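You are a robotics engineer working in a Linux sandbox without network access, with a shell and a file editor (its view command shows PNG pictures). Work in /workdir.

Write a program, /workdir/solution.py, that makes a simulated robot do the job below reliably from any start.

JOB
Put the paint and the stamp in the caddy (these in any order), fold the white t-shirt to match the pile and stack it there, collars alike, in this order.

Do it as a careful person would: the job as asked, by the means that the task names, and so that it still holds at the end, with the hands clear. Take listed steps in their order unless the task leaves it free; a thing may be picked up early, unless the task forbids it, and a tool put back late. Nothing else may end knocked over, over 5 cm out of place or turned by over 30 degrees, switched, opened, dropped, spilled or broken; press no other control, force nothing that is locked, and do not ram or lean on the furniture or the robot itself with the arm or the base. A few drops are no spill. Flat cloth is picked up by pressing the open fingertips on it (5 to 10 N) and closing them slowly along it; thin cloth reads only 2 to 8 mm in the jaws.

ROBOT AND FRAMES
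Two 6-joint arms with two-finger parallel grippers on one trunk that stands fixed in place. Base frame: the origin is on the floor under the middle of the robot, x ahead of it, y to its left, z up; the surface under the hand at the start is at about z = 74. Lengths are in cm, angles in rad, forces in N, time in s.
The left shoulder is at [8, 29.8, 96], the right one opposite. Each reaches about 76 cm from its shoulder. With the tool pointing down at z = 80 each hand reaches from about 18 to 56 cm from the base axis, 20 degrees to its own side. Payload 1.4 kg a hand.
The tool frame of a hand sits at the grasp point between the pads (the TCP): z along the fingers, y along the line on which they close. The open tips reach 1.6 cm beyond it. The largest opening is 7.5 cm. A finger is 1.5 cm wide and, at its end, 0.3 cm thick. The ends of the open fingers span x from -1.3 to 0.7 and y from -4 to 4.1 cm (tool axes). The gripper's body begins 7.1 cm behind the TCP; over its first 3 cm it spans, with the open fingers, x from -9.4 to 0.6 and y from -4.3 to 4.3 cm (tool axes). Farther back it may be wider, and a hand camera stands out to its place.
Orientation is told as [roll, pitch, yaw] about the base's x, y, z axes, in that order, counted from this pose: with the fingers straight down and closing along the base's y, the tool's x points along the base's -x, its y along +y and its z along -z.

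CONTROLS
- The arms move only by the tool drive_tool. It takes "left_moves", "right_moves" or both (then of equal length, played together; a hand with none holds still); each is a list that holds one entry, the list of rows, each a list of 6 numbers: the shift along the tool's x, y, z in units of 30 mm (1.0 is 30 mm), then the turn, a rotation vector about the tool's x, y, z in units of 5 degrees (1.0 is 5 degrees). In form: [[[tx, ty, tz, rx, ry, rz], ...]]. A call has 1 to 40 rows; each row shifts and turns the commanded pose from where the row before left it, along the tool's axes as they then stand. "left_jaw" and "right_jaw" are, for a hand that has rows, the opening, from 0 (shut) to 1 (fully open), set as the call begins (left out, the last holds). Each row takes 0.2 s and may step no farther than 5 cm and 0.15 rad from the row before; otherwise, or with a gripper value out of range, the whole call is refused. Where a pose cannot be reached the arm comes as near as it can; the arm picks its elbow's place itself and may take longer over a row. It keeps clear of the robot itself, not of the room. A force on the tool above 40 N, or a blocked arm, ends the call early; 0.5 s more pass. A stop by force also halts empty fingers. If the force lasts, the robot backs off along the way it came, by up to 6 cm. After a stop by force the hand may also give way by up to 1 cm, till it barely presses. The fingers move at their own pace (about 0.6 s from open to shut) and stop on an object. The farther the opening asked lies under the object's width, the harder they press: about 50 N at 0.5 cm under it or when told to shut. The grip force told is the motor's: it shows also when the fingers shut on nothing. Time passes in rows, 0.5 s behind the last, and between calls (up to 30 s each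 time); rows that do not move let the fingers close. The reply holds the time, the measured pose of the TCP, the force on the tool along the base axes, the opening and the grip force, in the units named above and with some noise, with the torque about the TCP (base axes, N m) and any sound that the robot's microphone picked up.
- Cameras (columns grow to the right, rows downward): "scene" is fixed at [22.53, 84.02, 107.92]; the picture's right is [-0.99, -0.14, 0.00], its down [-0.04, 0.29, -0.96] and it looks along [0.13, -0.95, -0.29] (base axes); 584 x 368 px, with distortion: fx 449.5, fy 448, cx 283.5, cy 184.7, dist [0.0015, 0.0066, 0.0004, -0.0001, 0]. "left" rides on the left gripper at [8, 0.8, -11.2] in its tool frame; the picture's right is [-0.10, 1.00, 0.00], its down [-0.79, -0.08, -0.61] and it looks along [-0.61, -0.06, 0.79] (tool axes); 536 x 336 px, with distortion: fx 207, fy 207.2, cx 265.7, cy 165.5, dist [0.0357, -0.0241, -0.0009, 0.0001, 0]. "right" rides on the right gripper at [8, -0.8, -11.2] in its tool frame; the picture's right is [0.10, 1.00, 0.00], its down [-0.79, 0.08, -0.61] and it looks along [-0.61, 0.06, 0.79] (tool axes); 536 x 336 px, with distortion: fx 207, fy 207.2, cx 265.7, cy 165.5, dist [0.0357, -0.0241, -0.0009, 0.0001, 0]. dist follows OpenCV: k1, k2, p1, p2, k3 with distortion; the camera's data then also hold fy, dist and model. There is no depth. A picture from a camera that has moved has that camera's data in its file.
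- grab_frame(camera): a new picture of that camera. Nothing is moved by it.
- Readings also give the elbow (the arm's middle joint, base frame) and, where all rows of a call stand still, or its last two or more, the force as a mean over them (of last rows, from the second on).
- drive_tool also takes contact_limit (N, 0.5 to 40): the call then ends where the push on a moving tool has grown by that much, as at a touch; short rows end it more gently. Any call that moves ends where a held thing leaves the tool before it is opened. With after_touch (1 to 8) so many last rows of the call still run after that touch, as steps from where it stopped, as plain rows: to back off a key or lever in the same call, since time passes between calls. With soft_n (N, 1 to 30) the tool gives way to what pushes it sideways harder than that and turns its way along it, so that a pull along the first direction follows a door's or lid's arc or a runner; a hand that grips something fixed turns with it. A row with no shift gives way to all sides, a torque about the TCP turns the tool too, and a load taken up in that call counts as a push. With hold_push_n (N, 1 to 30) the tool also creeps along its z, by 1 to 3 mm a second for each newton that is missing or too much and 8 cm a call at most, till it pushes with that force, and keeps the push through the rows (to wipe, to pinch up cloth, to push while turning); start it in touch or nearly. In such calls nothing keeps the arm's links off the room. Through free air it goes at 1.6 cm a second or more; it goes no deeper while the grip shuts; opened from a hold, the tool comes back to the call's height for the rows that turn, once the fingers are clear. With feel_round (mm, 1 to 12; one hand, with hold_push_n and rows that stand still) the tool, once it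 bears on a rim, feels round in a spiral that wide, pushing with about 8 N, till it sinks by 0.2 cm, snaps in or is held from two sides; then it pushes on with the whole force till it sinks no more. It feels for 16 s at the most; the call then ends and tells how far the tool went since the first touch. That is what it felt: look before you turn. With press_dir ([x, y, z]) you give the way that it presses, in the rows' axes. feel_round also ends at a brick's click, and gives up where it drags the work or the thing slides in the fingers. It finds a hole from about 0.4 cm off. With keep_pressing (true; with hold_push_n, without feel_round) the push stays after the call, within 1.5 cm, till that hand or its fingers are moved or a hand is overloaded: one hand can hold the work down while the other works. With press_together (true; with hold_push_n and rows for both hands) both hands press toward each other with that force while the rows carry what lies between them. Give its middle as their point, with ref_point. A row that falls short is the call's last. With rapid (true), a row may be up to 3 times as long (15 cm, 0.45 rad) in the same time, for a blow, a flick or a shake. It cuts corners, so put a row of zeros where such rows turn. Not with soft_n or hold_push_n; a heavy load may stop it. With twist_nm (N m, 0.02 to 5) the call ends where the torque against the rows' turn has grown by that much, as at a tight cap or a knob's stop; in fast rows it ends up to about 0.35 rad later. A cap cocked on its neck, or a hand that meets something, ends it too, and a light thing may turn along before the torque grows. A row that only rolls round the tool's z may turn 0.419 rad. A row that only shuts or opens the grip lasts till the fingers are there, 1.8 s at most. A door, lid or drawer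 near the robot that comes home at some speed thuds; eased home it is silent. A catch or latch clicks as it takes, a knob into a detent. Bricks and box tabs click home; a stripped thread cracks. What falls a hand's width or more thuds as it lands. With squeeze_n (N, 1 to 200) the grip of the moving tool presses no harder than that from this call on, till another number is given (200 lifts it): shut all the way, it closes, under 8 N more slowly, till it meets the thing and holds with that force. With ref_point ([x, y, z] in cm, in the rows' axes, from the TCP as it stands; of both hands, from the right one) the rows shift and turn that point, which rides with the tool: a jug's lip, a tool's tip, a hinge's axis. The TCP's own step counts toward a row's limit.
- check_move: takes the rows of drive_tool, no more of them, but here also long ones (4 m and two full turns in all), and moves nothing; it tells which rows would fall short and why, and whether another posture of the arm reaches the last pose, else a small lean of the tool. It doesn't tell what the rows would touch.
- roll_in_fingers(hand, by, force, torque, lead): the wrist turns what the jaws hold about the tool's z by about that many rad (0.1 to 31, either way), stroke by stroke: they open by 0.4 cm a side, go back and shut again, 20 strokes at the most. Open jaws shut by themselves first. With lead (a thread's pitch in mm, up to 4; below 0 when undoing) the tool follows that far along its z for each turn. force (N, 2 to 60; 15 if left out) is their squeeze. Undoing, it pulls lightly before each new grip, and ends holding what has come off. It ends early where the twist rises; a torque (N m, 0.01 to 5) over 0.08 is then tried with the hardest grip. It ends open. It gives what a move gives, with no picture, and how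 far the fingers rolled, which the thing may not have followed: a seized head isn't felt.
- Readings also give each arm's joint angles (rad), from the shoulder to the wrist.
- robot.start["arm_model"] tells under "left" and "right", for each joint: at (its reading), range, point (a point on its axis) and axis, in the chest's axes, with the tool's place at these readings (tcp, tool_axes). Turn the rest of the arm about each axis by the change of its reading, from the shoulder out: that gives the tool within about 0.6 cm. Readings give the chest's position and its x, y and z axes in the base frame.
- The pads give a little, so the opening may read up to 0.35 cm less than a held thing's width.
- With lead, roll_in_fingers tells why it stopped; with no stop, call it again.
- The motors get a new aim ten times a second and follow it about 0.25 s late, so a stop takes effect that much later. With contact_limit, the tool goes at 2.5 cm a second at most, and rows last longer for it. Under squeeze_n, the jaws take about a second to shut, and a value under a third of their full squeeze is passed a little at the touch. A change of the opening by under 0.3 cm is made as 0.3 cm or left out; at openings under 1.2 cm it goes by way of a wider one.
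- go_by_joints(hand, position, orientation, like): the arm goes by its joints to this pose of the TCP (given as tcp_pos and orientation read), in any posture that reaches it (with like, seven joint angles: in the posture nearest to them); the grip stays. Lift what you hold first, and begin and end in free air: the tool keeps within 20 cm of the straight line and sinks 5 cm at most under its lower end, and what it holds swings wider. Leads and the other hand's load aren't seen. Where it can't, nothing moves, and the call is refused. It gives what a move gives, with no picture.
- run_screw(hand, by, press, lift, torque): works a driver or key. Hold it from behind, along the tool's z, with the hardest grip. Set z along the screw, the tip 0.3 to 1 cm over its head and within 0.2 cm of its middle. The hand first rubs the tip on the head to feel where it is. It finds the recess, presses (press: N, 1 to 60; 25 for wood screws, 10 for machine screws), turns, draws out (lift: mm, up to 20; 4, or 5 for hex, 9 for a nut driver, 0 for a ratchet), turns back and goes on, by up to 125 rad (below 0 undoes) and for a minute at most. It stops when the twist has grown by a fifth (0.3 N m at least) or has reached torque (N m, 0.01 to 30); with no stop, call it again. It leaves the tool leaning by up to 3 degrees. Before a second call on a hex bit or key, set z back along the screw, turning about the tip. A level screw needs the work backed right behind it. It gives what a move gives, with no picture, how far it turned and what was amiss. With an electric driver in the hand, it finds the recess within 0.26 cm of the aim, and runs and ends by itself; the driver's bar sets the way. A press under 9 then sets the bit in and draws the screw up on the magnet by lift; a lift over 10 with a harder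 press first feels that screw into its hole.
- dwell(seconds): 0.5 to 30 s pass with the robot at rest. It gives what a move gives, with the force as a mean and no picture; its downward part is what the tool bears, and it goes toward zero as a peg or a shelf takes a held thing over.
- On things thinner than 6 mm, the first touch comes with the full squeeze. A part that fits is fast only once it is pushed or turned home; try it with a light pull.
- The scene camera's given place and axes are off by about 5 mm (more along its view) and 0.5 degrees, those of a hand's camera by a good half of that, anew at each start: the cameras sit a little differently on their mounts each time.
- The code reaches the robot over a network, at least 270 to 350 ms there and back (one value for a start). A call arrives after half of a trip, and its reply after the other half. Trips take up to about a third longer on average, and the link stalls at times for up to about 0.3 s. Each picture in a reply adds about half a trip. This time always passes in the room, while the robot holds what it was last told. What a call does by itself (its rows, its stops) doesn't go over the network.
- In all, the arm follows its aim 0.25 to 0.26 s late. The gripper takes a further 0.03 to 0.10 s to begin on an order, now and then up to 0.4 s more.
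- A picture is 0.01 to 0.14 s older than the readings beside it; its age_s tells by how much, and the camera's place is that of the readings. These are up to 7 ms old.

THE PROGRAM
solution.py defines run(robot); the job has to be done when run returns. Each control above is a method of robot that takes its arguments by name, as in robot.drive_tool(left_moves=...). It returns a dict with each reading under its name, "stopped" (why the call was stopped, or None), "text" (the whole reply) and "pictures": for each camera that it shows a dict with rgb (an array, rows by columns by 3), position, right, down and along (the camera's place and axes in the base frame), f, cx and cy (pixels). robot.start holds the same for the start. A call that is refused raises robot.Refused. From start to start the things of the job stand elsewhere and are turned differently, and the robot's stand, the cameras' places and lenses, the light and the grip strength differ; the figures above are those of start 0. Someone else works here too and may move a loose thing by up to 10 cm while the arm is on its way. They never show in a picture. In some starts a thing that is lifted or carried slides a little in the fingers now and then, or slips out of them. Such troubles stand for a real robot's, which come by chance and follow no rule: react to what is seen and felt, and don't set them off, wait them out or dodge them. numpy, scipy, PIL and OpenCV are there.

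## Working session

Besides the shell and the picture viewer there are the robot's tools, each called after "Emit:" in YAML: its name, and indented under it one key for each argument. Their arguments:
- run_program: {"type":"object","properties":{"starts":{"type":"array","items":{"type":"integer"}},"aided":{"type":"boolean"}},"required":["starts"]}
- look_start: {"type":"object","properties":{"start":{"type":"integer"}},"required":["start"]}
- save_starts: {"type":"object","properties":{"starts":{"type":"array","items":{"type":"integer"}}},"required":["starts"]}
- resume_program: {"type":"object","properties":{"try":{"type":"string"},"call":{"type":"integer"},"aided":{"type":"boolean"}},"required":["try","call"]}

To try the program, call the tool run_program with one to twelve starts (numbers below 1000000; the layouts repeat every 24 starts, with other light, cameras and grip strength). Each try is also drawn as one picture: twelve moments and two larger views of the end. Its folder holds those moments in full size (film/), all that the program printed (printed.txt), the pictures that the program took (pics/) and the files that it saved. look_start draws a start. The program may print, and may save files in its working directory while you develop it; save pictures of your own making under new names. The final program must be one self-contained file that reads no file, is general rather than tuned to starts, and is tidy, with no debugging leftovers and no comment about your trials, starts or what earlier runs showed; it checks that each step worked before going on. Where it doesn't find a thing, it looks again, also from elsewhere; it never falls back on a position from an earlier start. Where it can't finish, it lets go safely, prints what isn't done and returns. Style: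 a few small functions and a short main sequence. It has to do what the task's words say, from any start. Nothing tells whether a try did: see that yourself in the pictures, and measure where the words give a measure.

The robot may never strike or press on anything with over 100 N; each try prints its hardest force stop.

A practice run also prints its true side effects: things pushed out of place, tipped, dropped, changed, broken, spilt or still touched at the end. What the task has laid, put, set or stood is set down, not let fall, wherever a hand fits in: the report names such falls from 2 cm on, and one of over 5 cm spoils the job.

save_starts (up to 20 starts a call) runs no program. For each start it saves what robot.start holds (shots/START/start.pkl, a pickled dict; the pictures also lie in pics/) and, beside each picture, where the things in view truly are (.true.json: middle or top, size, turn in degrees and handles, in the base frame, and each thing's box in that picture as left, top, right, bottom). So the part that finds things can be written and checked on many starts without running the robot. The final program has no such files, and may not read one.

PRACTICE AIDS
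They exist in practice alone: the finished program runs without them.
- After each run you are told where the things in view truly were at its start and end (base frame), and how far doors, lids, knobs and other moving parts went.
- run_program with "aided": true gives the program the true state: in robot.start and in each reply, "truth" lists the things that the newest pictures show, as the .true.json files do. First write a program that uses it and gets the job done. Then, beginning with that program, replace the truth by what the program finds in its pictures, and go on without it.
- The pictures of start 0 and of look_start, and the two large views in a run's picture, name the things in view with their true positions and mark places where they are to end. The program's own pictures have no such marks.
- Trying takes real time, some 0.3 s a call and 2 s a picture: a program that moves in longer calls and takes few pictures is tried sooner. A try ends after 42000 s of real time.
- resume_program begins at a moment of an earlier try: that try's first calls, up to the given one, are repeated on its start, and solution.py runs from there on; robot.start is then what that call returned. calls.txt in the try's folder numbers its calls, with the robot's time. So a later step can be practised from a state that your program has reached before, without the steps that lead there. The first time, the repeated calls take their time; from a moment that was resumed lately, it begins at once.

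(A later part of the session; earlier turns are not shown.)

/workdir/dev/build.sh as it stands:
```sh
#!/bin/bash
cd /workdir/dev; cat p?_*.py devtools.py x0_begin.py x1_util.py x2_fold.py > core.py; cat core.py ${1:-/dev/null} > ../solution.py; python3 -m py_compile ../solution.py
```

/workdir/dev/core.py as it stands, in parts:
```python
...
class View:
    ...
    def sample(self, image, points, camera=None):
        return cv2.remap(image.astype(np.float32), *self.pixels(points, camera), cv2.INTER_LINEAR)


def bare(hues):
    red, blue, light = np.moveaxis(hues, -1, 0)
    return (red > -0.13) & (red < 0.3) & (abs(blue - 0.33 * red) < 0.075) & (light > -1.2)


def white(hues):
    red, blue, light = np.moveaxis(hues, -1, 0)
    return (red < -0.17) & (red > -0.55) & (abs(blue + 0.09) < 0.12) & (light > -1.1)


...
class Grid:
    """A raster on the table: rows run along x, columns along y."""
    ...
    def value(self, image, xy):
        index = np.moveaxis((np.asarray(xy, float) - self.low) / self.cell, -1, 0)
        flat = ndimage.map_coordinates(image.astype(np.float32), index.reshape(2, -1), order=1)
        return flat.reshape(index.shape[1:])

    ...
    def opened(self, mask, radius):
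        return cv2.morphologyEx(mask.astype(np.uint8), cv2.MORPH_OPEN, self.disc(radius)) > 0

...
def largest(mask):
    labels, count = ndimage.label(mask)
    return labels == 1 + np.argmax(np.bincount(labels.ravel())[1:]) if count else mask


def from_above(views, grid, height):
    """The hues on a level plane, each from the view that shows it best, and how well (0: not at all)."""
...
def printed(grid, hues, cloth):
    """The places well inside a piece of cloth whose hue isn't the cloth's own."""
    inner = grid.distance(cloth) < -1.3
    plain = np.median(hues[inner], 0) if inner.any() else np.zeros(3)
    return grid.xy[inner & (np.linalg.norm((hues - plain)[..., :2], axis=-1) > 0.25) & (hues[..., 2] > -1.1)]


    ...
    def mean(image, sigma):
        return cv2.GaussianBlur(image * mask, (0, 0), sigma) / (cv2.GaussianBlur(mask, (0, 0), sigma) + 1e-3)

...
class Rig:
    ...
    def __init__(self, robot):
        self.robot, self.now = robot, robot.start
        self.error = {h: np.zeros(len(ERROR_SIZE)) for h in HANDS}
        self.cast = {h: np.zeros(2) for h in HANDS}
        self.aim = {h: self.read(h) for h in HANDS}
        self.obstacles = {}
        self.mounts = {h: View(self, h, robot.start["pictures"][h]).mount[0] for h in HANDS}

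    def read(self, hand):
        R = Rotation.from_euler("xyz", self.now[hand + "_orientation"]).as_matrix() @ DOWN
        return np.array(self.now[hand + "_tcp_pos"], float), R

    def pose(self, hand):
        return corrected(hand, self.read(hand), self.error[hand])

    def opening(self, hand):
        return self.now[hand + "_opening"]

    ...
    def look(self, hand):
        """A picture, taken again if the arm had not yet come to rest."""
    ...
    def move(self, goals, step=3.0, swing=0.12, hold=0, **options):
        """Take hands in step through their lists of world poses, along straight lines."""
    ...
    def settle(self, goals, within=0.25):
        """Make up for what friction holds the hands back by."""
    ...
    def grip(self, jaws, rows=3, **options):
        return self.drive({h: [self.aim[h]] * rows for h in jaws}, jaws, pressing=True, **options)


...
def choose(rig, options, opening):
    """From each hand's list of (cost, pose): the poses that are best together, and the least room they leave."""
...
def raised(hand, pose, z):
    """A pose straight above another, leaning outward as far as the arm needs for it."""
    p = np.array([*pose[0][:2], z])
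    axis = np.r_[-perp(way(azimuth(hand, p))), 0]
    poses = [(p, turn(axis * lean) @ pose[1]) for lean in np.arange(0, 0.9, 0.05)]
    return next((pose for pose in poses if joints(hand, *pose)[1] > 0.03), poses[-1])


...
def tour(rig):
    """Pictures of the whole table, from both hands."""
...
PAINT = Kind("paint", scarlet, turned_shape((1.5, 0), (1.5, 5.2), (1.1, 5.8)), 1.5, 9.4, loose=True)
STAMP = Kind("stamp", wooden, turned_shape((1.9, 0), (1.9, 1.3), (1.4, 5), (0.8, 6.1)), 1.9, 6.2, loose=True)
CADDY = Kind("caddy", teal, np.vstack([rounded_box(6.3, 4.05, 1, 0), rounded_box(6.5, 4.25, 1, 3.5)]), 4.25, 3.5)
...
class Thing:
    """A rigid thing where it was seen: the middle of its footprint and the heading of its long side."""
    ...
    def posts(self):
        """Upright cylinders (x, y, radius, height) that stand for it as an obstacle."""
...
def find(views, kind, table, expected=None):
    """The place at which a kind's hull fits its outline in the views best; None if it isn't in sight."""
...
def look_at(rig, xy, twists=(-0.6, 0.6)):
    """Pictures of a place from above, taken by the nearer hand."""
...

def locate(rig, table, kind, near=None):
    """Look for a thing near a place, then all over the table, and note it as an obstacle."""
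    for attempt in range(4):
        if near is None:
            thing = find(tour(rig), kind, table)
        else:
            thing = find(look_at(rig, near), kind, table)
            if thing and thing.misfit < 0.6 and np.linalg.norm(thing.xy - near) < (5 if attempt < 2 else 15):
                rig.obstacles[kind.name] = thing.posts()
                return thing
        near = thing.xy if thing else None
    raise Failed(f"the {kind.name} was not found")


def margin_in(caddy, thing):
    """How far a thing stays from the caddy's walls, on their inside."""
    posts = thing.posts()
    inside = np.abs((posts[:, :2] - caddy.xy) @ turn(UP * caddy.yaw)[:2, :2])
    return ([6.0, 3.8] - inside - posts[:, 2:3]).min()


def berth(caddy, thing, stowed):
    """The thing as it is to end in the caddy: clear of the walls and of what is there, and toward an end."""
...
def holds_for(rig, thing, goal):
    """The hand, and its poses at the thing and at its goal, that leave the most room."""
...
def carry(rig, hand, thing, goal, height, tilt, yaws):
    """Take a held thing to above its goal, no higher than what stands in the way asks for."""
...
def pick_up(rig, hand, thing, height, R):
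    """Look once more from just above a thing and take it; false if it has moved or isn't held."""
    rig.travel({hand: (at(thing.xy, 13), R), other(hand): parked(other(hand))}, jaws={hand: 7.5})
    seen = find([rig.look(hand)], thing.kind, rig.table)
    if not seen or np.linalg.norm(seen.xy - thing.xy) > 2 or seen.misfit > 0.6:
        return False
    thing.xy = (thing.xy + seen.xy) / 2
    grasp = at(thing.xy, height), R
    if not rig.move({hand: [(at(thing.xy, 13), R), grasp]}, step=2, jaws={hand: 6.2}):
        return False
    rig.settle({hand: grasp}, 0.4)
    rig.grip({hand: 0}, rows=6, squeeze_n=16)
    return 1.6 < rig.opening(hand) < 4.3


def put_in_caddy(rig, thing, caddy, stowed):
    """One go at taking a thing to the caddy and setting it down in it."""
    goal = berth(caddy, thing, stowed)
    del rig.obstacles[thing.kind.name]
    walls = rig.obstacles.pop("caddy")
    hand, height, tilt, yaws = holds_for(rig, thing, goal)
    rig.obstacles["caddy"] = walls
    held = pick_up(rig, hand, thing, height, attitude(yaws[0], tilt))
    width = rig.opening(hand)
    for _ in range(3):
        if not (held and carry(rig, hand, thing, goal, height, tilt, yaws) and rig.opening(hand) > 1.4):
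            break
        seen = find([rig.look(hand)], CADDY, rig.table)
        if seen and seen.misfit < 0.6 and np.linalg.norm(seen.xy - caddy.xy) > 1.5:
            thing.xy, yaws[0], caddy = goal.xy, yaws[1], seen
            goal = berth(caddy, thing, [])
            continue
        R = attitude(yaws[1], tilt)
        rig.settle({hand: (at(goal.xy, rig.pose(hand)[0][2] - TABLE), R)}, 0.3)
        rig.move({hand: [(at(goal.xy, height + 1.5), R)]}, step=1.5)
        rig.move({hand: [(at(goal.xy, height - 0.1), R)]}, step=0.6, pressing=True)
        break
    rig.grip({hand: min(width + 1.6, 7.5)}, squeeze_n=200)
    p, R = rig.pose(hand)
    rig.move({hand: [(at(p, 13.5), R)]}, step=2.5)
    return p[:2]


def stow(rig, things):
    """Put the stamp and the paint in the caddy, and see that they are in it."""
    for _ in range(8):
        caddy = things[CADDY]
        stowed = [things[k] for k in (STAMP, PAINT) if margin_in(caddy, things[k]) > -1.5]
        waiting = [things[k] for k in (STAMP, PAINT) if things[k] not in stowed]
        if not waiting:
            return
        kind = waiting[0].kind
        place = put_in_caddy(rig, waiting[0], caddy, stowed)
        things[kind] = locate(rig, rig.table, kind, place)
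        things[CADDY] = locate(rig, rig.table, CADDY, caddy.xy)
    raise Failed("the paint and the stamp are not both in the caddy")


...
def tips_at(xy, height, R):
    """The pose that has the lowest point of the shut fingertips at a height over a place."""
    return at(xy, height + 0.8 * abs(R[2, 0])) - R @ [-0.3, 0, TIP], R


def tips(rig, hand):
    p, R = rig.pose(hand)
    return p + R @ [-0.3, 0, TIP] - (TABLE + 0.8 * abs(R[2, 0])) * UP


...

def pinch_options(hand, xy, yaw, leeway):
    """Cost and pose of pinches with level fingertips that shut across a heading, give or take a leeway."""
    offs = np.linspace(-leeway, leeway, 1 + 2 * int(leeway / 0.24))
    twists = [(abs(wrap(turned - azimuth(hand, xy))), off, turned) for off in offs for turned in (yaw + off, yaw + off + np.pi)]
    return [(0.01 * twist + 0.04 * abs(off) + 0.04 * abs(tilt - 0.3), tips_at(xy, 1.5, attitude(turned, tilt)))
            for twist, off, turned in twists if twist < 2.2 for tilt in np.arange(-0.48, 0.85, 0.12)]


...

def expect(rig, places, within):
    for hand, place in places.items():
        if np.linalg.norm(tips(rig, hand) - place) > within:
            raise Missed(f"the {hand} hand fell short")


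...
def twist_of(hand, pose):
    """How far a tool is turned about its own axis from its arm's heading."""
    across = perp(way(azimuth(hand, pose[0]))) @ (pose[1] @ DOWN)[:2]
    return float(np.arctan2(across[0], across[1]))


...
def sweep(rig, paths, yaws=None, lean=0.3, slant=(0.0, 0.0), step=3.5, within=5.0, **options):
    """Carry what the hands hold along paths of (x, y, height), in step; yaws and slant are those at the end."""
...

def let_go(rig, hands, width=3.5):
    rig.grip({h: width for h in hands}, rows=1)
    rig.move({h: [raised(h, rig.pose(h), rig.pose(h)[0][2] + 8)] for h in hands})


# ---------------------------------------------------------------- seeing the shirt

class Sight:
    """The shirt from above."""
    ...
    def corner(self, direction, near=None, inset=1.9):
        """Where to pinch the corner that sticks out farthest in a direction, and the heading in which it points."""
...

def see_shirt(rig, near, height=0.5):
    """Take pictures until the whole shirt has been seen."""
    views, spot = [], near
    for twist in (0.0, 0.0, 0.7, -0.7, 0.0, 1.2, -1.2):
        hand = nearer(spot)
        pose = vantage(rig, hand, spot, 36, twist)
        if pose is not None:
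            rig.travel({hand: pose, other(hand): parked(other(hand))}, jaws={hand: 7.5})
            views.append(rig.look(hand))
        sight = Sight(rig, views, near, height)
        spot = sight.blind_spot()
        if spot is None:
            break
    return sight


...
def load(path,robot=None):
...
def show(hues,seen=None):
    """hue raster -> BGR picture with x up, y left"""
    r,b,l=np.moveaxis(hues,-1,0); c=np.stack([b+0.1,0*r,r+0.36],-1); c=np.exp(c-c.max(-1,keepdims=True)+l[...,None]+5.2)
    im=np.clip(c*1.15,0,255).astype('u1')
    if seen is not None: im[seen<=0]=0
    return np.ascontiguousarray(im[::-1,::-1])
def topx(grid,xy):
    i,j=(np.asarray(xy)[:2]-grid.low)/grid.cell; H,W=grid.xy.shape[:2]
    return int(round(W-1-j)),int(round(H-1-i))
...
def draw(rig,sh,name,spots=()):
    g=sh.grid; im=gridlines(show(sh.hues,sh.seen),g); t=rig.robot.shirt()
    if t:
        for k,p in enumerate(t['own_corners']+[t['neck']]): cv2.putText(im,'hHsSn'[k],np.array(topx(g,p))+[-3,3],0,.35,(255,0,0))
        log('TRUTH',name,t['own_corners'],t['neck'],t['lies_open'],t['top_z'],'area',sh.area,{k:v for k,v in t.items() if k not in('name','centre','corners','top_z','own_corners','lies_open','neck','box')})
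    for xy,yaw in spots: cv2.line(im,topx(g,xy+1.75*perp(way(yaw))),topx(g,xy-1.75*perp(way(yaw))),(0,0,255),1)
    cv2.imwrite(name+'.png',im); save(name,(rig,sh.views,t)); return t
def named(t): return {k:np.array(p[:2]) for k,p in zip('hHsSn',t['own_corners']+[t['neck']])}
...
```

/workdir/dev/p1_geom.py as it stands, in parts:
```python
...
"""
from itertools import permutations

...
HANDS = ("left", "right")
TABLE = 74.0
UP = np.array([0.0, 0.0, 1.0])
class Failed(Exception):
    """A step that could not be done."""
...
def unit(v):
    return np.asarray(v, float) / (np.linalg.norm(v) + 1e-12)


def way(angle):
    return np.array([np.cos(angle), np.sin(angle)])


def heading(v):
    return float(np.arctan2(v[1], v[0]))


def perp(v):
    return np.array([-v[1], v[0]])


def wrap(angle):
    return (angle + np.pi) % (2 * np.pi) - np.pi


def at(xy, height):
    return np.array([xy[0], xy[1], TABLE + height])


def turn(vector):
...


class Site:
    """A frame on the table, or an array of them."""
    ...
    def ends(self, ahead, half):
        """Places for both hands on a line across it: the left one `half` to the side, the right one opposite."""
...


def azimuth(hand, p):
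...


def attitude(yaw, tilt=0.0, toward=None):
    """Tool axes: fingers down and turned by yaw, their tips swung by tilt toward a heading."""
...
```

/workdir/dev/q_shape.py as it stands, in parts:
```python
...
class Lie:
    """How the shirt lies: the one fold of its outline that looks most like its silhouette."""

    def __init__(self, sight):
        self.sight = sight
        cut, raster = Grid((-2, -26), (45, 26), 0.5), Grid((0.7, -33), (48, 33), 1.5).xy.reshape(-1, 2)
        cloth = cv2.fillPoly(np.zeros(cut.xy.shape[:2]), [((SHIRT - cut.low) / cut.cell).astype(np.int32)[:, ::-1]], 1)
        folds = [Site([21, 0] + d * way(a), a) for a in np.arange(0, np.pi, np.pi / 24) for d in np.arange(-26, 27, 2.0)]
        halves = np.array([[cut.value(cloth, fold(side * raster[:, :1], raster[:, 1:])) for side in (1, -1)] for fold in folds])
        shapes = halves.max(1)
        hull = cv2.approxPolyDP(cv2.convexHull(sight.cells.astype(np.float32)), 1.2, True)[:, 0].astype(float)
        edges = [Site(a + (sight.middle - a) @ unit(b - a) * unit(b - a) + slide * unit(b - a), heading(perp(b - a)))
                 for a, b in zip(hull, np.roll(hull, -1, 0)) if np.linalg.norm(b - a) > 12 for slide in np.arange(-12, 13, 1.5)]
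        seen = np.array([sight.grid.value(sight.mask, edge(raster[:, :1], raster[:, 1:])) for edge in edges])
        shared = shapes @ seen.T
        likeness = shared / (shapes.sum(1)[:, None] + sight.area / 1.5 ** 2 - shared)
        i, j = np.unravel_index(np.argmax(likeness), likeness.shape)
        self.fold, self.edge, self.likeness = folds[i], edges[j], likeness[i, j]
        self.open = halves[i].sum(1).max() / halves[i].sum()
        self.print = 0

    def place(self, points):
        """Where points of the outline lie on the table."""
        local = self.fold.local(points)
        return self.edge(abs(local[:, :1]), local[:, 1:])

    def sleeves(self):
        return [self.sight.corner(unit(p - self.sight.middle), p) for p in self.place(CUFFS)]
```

```bash
cd /workdir/dev; python3 - <<'E'
s=open('p6_stow.py').read()
a=s.index('def put_in_caddy'); b=s.index('def stow(')
s=s[:a]+'''def gone(view, caddy):
    """Whether a picture shows bare table where the caddy should stand."""
    points = np.array([[at(caddy.site(a, b), 2) for a in np.linspace(-5.5, 5.5, 12) for b in np.linspace(-3.3, 3.3, 8)]])
    in_sight = view.sample(view.clear, points) > 0.99
    return (in_sight & bare(view.sample(view.hues(), points))).sum() > 0.12 * in_sight.sum() + 2


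def set_down(rig, hand, xy, height, R):
    """Lower a held thing till it stands; false if it lands on something higher."""
    rig.settle({hand: (at(xy, rig.pose(hand)[0][2] - TABLE), R)}, 0.3)
    rig.move({hand: [(at(xy, height + 1.5), R)]}, step=1.5)
    rig.move({hand: [(at(xy, height - 0.1), R)]}, step=0.6, pressing=True)
    return rig.pose(hand)[0][2] < TABLE + height + 2


def put_in_caddy(rig, thing, caddy, stowed):
    """One go at taking a thing to the caddy; if it can't be set down in it, it goes back to where it stood."""
    goal = berth(caddy, thing, stowed)
    with rig.ignoring(thing.kind.name, "caddy"):
        hand, height, tilt, yaws = holds_for(rig, thing, goal)
    with rig.ignoring(thing.kind.name):
        held = pick_up(rig, hand, thing, height, attitude(yaws[0], tilt))
        width = rig.opening(hand)
        if held:
            arrived = carry(rig, hand, thing, goal, height, tilt, yaws) and not gone(rig.look(hand), caddy)
            if rig.opening(hand) > 1.4 and not (arrived and set_down(rig, hand, goal.xy, height, attitude(yaws[1], tilt))):
                carry(rig, hand, Thing(thing.kind, [*rig.pose(hand)[0][:2], 0]), thing, height, tilt, yaws[::-1])
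                set_down(rig, hand, thing.xy, height - 0.4, attitude(yaws[0], tilt))
    rig.grip({hand: min(width + 1.6, 7.5)}, squeeze_n=200)
    p, R = rig.pose(hand)
    rig.move({hand: [(at(p, 13.5), R)]}, step=2.5)
    return p[:2]


'''+s[b:]
s=s.replace('''def locate(rig, table, kind, near=None):''','''def locate(rig, kind, near=None):''').replace("find(tour(rig), kind, table)","find(tour(rig), kind, rig.table)").replace("find(look_at(rig, near), kind, table)","find(look_at(rig, near), kind, rig.table)")
s=s.replace('''                rig.obstacles[kind.name] = thing.posts()
                return thing''','''                return rig.note(thing)''')
a=s.index('def stow(')
s=s[:a]+'''def stow(rig):
    """Put the stamp and the paint in the caddy, and see that they are in it."""
    for _ in range(10):
        caddy = rig.things[CADDY]
        stowed = [rig.things[k] for k in (STAMP, PAINT) if margin_in(caddy, rig.things[k]) > -1.5]
        waiting = [rig.things[k] for k in (STAMP, PAINT) if rig.things[k] not in stowed]
        if not waiting:
            return
        locate(rig, waiting[0].kind, put_in_caddy(rig, waiting[0], caddy, stowed))
        locate(rig, CADDY, caddy.xy)
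    raise Failed("the paint and the stamp are not both in the caddy")
'''
s=s.replace("inside = np.abs((posts[:, :2] - caddy.xy) @ turn(UP * caddy.yaw)[:2, :2])\n    return ([6.0, 3.8] - inside - posts[:, 2:3]).min()","return ([6.0, 3.8] - np.abs(caddy.site.local(posts[:, :2])) - posts[:, 2:3]).min()")
s=s.replace("    thing.xy = (thing.xy + seen.xy) / 2\n    grasp = at(thing.xy, height), R\n    if not rig.move({hand: [(at(thing.xy, 13), R), grasp]}","    xy = (thing.xy + seen.xy) / 2\n    grasp = at(xy, height), R\n    if not rig.move({hand: [(at(xy, 13), R), grasp]}")
open('p6_stow.py','w').write(s)

s=open('p3_rig.py').read()
s=s.replace("        self.obstacles = {}\n","        self.table, self.things, self.obstacles = None, {}, {}\n")
s=s.replace('''    def read(self, hand):''','''    def note(self, thing):
        self.things[thing.kind], self.obstacles[thing.kind.name] = thing, thing.posts()
        return thing

    @contextmanager
    def ignoring(self, *names):
        """Leave some obstacles out of account for a while."""
        hidden = {name: self.obstacles.pop(name) for name in names if name in self.obstacles}
        try:
            yield
        finally:
            self.obstacles = hidden | self.obstacles

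    def read(self, hand):''')
open('p3_rig.py','w').write(s)
s=open('p1_geom.py').read()
s=s.replace("from itertools import permutations","from contextlib import contextmanager\nfrom itertools import permutations, product")
open('p1_geom.py','w').write(s)

s=open('p7_cloth.py').read()
a=s.index('# ---------------------------------------------------------------- seeing the shirt')
sight=s[a:]; s=s[:a].rstrip()+'\n'
a=s.index('def pinch_options'); b=s.index('def expect')
s=s[:a]+'''def pinch_options(hand, xy, yaws, leeway):
    """Cost and pose of pinches with level fingertips at one of some yaws, give or take a leeway."""
    offs = np.linspace(-leeway, leeway, 1 + 2 * int(leeway / 0.24))
    twists = [(abs(wrap(yaw + off - azimuth(hand, xy))), off, yaw + off) for off in offs for yaw in yaws]
    return [(0.01 * twist + 0.04 * abs(off) + 0.04 * abs(tilt - 0.3), tips_at(xy, 1.5, attitude(yaw, tilt)))
            for twist, off, yaw in twists if twist <= max(2.2, min(twists)[0]) for tilt in np.arange(-0.48, 0.85, 0.12)]


def plan_pinch(rig, spots, leeway, hands=HANDS):
    """For each hand the place and tool axes of the best pinch at spots (place, heading to shut across), and its room."""
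    plans = []
    for order in permutations(hands, len(spots)):
        options = {h: pinch_options(h, xy, (yaw, yaw + np.pi), leeway) for h, (xy, yaw) in zip(order, spots)}
        poses, room = choose(rig, options, 4.0)
        plans.append(({h: (xy, poses[h][1]) for h, (xy, yaw) in zip(order, spots)}, room))
    return max(plans, key=lambda plan: plan[1])


'''+s[b:]
s=s.replace('''def let_go(rig, hands''','''def bearing_of(line):
    """The heading of a line from the right hand to the left, counted from straight across."""
    return wrap(line - np.pi / 2)


def lay(rig, site, half, path, **options):
    """Carry the line of cloth between the hands till it lies across a site, and along a path of (ahead, height) there."""
    left, right = tips(rig, "left"), tips(rig, "right")
    first, span = bearing_of(heading(left - right)), np.linalg.norm((left - right)[:2]) / 2
    turned = bearing_of(site.angle + np.sign(half) * np.pi / 2) - first
    start, goal = (left + right) / 2, np.r_[site(path[0][0], 0), path[0][1]]
    stops = []
    for share in np.linspace(0, 1, 2 + int(abs(turned) / 0.4))[1:]:
        middle = start + share * (goal - start)
        stops.append((Site(middle[:2], first + share * turned).ends(0, span + share * (abs(half) - span)), middle[2]))
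    stops += [(site.ends(ahead, half), height) for ahead, height in path[1:]]
    yaws = {h: twist_of(h, rig.pose(h)) + azimuth(h, rig.pose(h)[0]) + turned for h in HANDS}
    sweep(rig, {h: [(*places[h], height) for places, height in stops] for h in HANDS}, yaws, pressing=True, **options)


def let_go(rig, hands''')
s=s.replace('''    rig.grip({h: width for h in hands}, rows=1)
    rig.move({h: [raised(h, rig.pose(h), rig.pose(h)[0][2] + 8)] for h in hands})''','''    rig.grip({h: width for h in hands}, rows=1, squeeze_n=200)
    rig.move({h: [raised(h, rig.pose(h), min(rig.pose(h)[0][2] + rise, TABLE + 50)) for rise in (2, 8)] for h in hands})''')
open('p7_cloth.py','w').write(s)
open('p8_shirt.py','w').write('\n\n'+sight)
E
git mv 2>/dev/null; mv p8_plan.py p9_plan.py
cat >> p8_shirt.py <<'E'


def find_shirt(rig, near):
    """See the shirt near a place, or else look for it all over the table."""
    for _ in range(3):
        sight = see_shirt(rig, near)
        if sight.area > 120 and np.linalg.norm(sight.middle - near) < 16:
            return sight
        near = sight.middle if sight.area > 120 else largest_white(rig, tour(rig)).mean(0)
    raise Failed("the shirt was not found")


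def largest_white(rig, views):
    """The places of the table that the largest white thing covers."""
    grid = rig.table.grid
    hues, seen = from_above(views, grid, 2)
    cells = grid.xy[largest(grid.opened(white(hues) & (seen > 0) & (rig.table.inside > 1), 1.5))]
    if not len(cells):
        raise Failed("the shirt was not found")
    return cells


# The shirt's outline when it lies open: along it from its hem, and across it.
HALF_SHIRT = np.array([(0, 15.6), (13, 15.6), (26, 15.6), (24, 20.5), (33, 24), (38, 15.6), (42, 6)])
SHIRT = np.vstack([HALF_SHIRT, HALF_SHIRT[::-1] * [1, -1]])
CUFFS = SHIRT[[4, -5]]


class Lie:
    """How the shirt lies: the one fold of its outline that looks most like its silhouette."""

    def __init__(self, sight):
        self.sight = sight
        cut, raster = Grid((-2, -26), (45, 26), 0.5), Grid((0.7, -33), (48, 33), 1.5).xy.reshape(-1, 2)
        corners = ((SHIRT - cut.low) / cut.cell).astype(np.int32)
        cloth = cv2.fillPoly(np.zeros(cut.xy.shape[:2]), [corners[:, ::-1]], 1)
        folds = [Site([21, 0] + d * way(a), a) for a in np.arange(0, np.pi, np.pi / 24) for d in np.arange(-26, 27, 2.0)]
        shapes = np.array([np.maximum(*[cut.value(cloth, fold(side * raster[:, :1], raster[:, 1:])) for side in (1, -1)])
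                           for fold in folds])
        hull = cv2.approxPolyDP(cv2.convexHull(sight.cells.astype(np.float32)), 1.2, True)[:, 0].astype(float)
        sides = [Site(a, heading(perp(b - a))) for a, b in zip(hull, np.roll(hull, -1, 0)) if np.linalg.norm(b - a) > 6]
        edges = [Site(side(0, side.local(sight.middle)[1] + slide), side.angle)
                 for side in sides for slide in np.arange(-12, 13, 1.5)]
        shared = shapes @ np.array([sight.grid.value(sight.mask, edge(raster[:, :1], raster[:, 1:])) for edge in edges]).T
        likeness = shared / (shapes.sum(1)[:, None] + sight.area / 1.5 ** 2 - shared)
        i, j = np.unravel_index(np.argmax(likeness), likeness.shape)
        self.fold, self.edge, self.likeness = folds[i], edges[j], likeness[i, j]
        self.face_up = len(printed(sight.grid, sight.hues, sight.mask)) * sight.grid.cell ** 2 > 4
        chest, cuffs = self.place(np.array([(27.0, 0), (24, 0)])), self.place(CUFFS)
        across = perp(unit(cuffs[0] - cuffs[1]))
        self.upward = across * np.sign(across @ (chest[0] - chest[1]))

    def place(self, points):
        """Where points of the outline lie on the table."""
        local = self.fold.local(points)
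        return self.edge(abs(local[:, :1]), local[:, 1:])

    def cuffs(self):
        """Where to pinch the ends of both sleeves; None unless both stick out."""
        cuffs = self.place(CUFFS)
        if self.likeness < 0.85 or np.linalg.norm(cuffs[0] - cuffs[1]) < 38:
            return None
        spots = [self.sight.corner(unit(cuff - cuffs.mean(0)), cuff) for cuff in cuffs]
        return spots if min(self.sight.sharpness(xy) for xy, _ in spots) > 0.3 else None

    def body(self):
        """A frame at the middle of the hem, facing the collar, and the body's width; None unless it lies open and even."""
        hem, chest = self.place(np.array([(2.0, 0), (22, 0)]))
        site, levels = Site(hem, heading(chest - hem)), np.arange(3, 20, 2.0)
        for _ in range(3):
            site = Site(site(np.median([self.sight.extent(site, b)[0] for b in range(-12, 13, 3)]), 0), site.angle)
            sides = np.array([self.sight.extent(Site(site.origin, site.angle + np.pi / 2), -a) for a in levels])
            slope, offset = np.polyfit(levels, sides.mean(1), 1)
            site = Site(site(0, offset), site.angle + np.arctan(slope))
        widths, hems = np.diff(sides)[:, 0], [self.sight.extent(site, b)[0] for b in (-12, -6, 0, 6, 12)]
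        even = np.abs(widths - 31).max() < 2.8 and np.ptp(hems) < 3 and self.sight.extent(site, 0)[1] > 29
        return site if even and self.likeness > 0.85 and self.upward @ site.ahead > 0.9 else None
E
python3 - <<'E'
s=open('/workdir/dev/p8_shirt.py').read()
s=s.replace('''

def see_shirt(''','''
    def sharpness(self, xy):
        """The share of the surroundings of a place that isn't cloth."""
        return 1 - (np.linalg.norm(self.cells - xy, axis=1) < 5).sum() * self.grid.cell ** 2 / (25 * np.pi)

    def extent(self, site, aside):
        """From where to where ahead the shirt reaches, along a line that runs to the side of a site."""
        ahead, beside = site.local(self.cells).T
        ahead = ahead[abs(beside - aside) < 0.6]
        return (ahead.min(), ahead.max()) if len(ahead) else (0.0, 0.0)


def see_shirt(''')
s=s.replace("A frame at the middle of the hem, facing the collar, and the body's width; None","A frame at the middle of the hem that faces the collar; None")
open('/workdir/dev/p8_shirt.py','w').write(s)
E
./build.sh; cat > t13.py <<'E'
import sys,pickle,time
exec(open('core.py').read())
T=[]
for name,low,mask,hues,t in pickle.load(open(sys.argv[1],'rb')):
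    sh=Sight.__new__(Sight); sh.grid=g=Grid(low,low+83.99,0.25); g.xy=low+0.25*np.stack(np.meshgrid(*map(np.arange,mask.shape),indexing='ij'),-1); sh.mask=mask; sh.cells=g.xy[mask]; sh.hues=hues.astype('f4'); sh.middle=sh.cells.mean(0); sh.area=mask.sum()/16
    L=Lie(sh); C=named(t); im=show(sh.hues)
    for p in L.place(np.vstack([np.linspace(a,b,12) for a,b in zip(SHIRT,np.roll(SHIRT,1,0))])): cv2.circle(im,topx(g,p),1,(0,160,0),-1)
    for k,p in C.items(): cv2.putText(im,k,np.array(topx(g,p))+[-3,3],0,.45,(255,0,0))
    try:
        for xy,yaw in L.cuffs() or []: cv2.circle(im,topx(g,xy),6,(0,0,255),2)
    except Missed: pass
    cv2.arrowedLine(im,topx(g,sh.middle),topx(g,sh.middle+6*L.upward),(0,0,0),1)
    b=L.body()
    if b: cv2.polylines(im,[np.array([topx(g,b(*p)) for p in((0,15.5),(0,-15.5),(20.5,-15.5),(20.5,15.5))])],True,(255,0,255),2)
    if t['lies_open']<0.25:
        xy,yaw=max((sh.corner(way(a)) for a in np.arange(0,6.2,.4)),key=lambda s:sh.sharpness(s[0])); cv2.circle(im,topx(g,xy),6,(255,0,0),2)
    im=cv2.resize(im[38:-38,38:-38],(180,180),interpolation=cv2.INTER_AREA)
    cv2.putText(im,name[4:],(2,12),0,.42,(0,0,0)); cv2.putText(im,f'{L.likeness:.2f} {"UP" if L.face_up else ""}',(2,174),0,.5,(0,0,0)); 
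    if t['lies_open']>0.25 or len(T)<12: T.append(im)
while len(T)%10: T.append(T[0]*0)
cv2.imwrite('v.png',np.vstack([np.hstack(T[i:i+10]) for i in range(0,len(T),10)]))
E
python3 t13.py states.pkl
```

```text
(no output)
```

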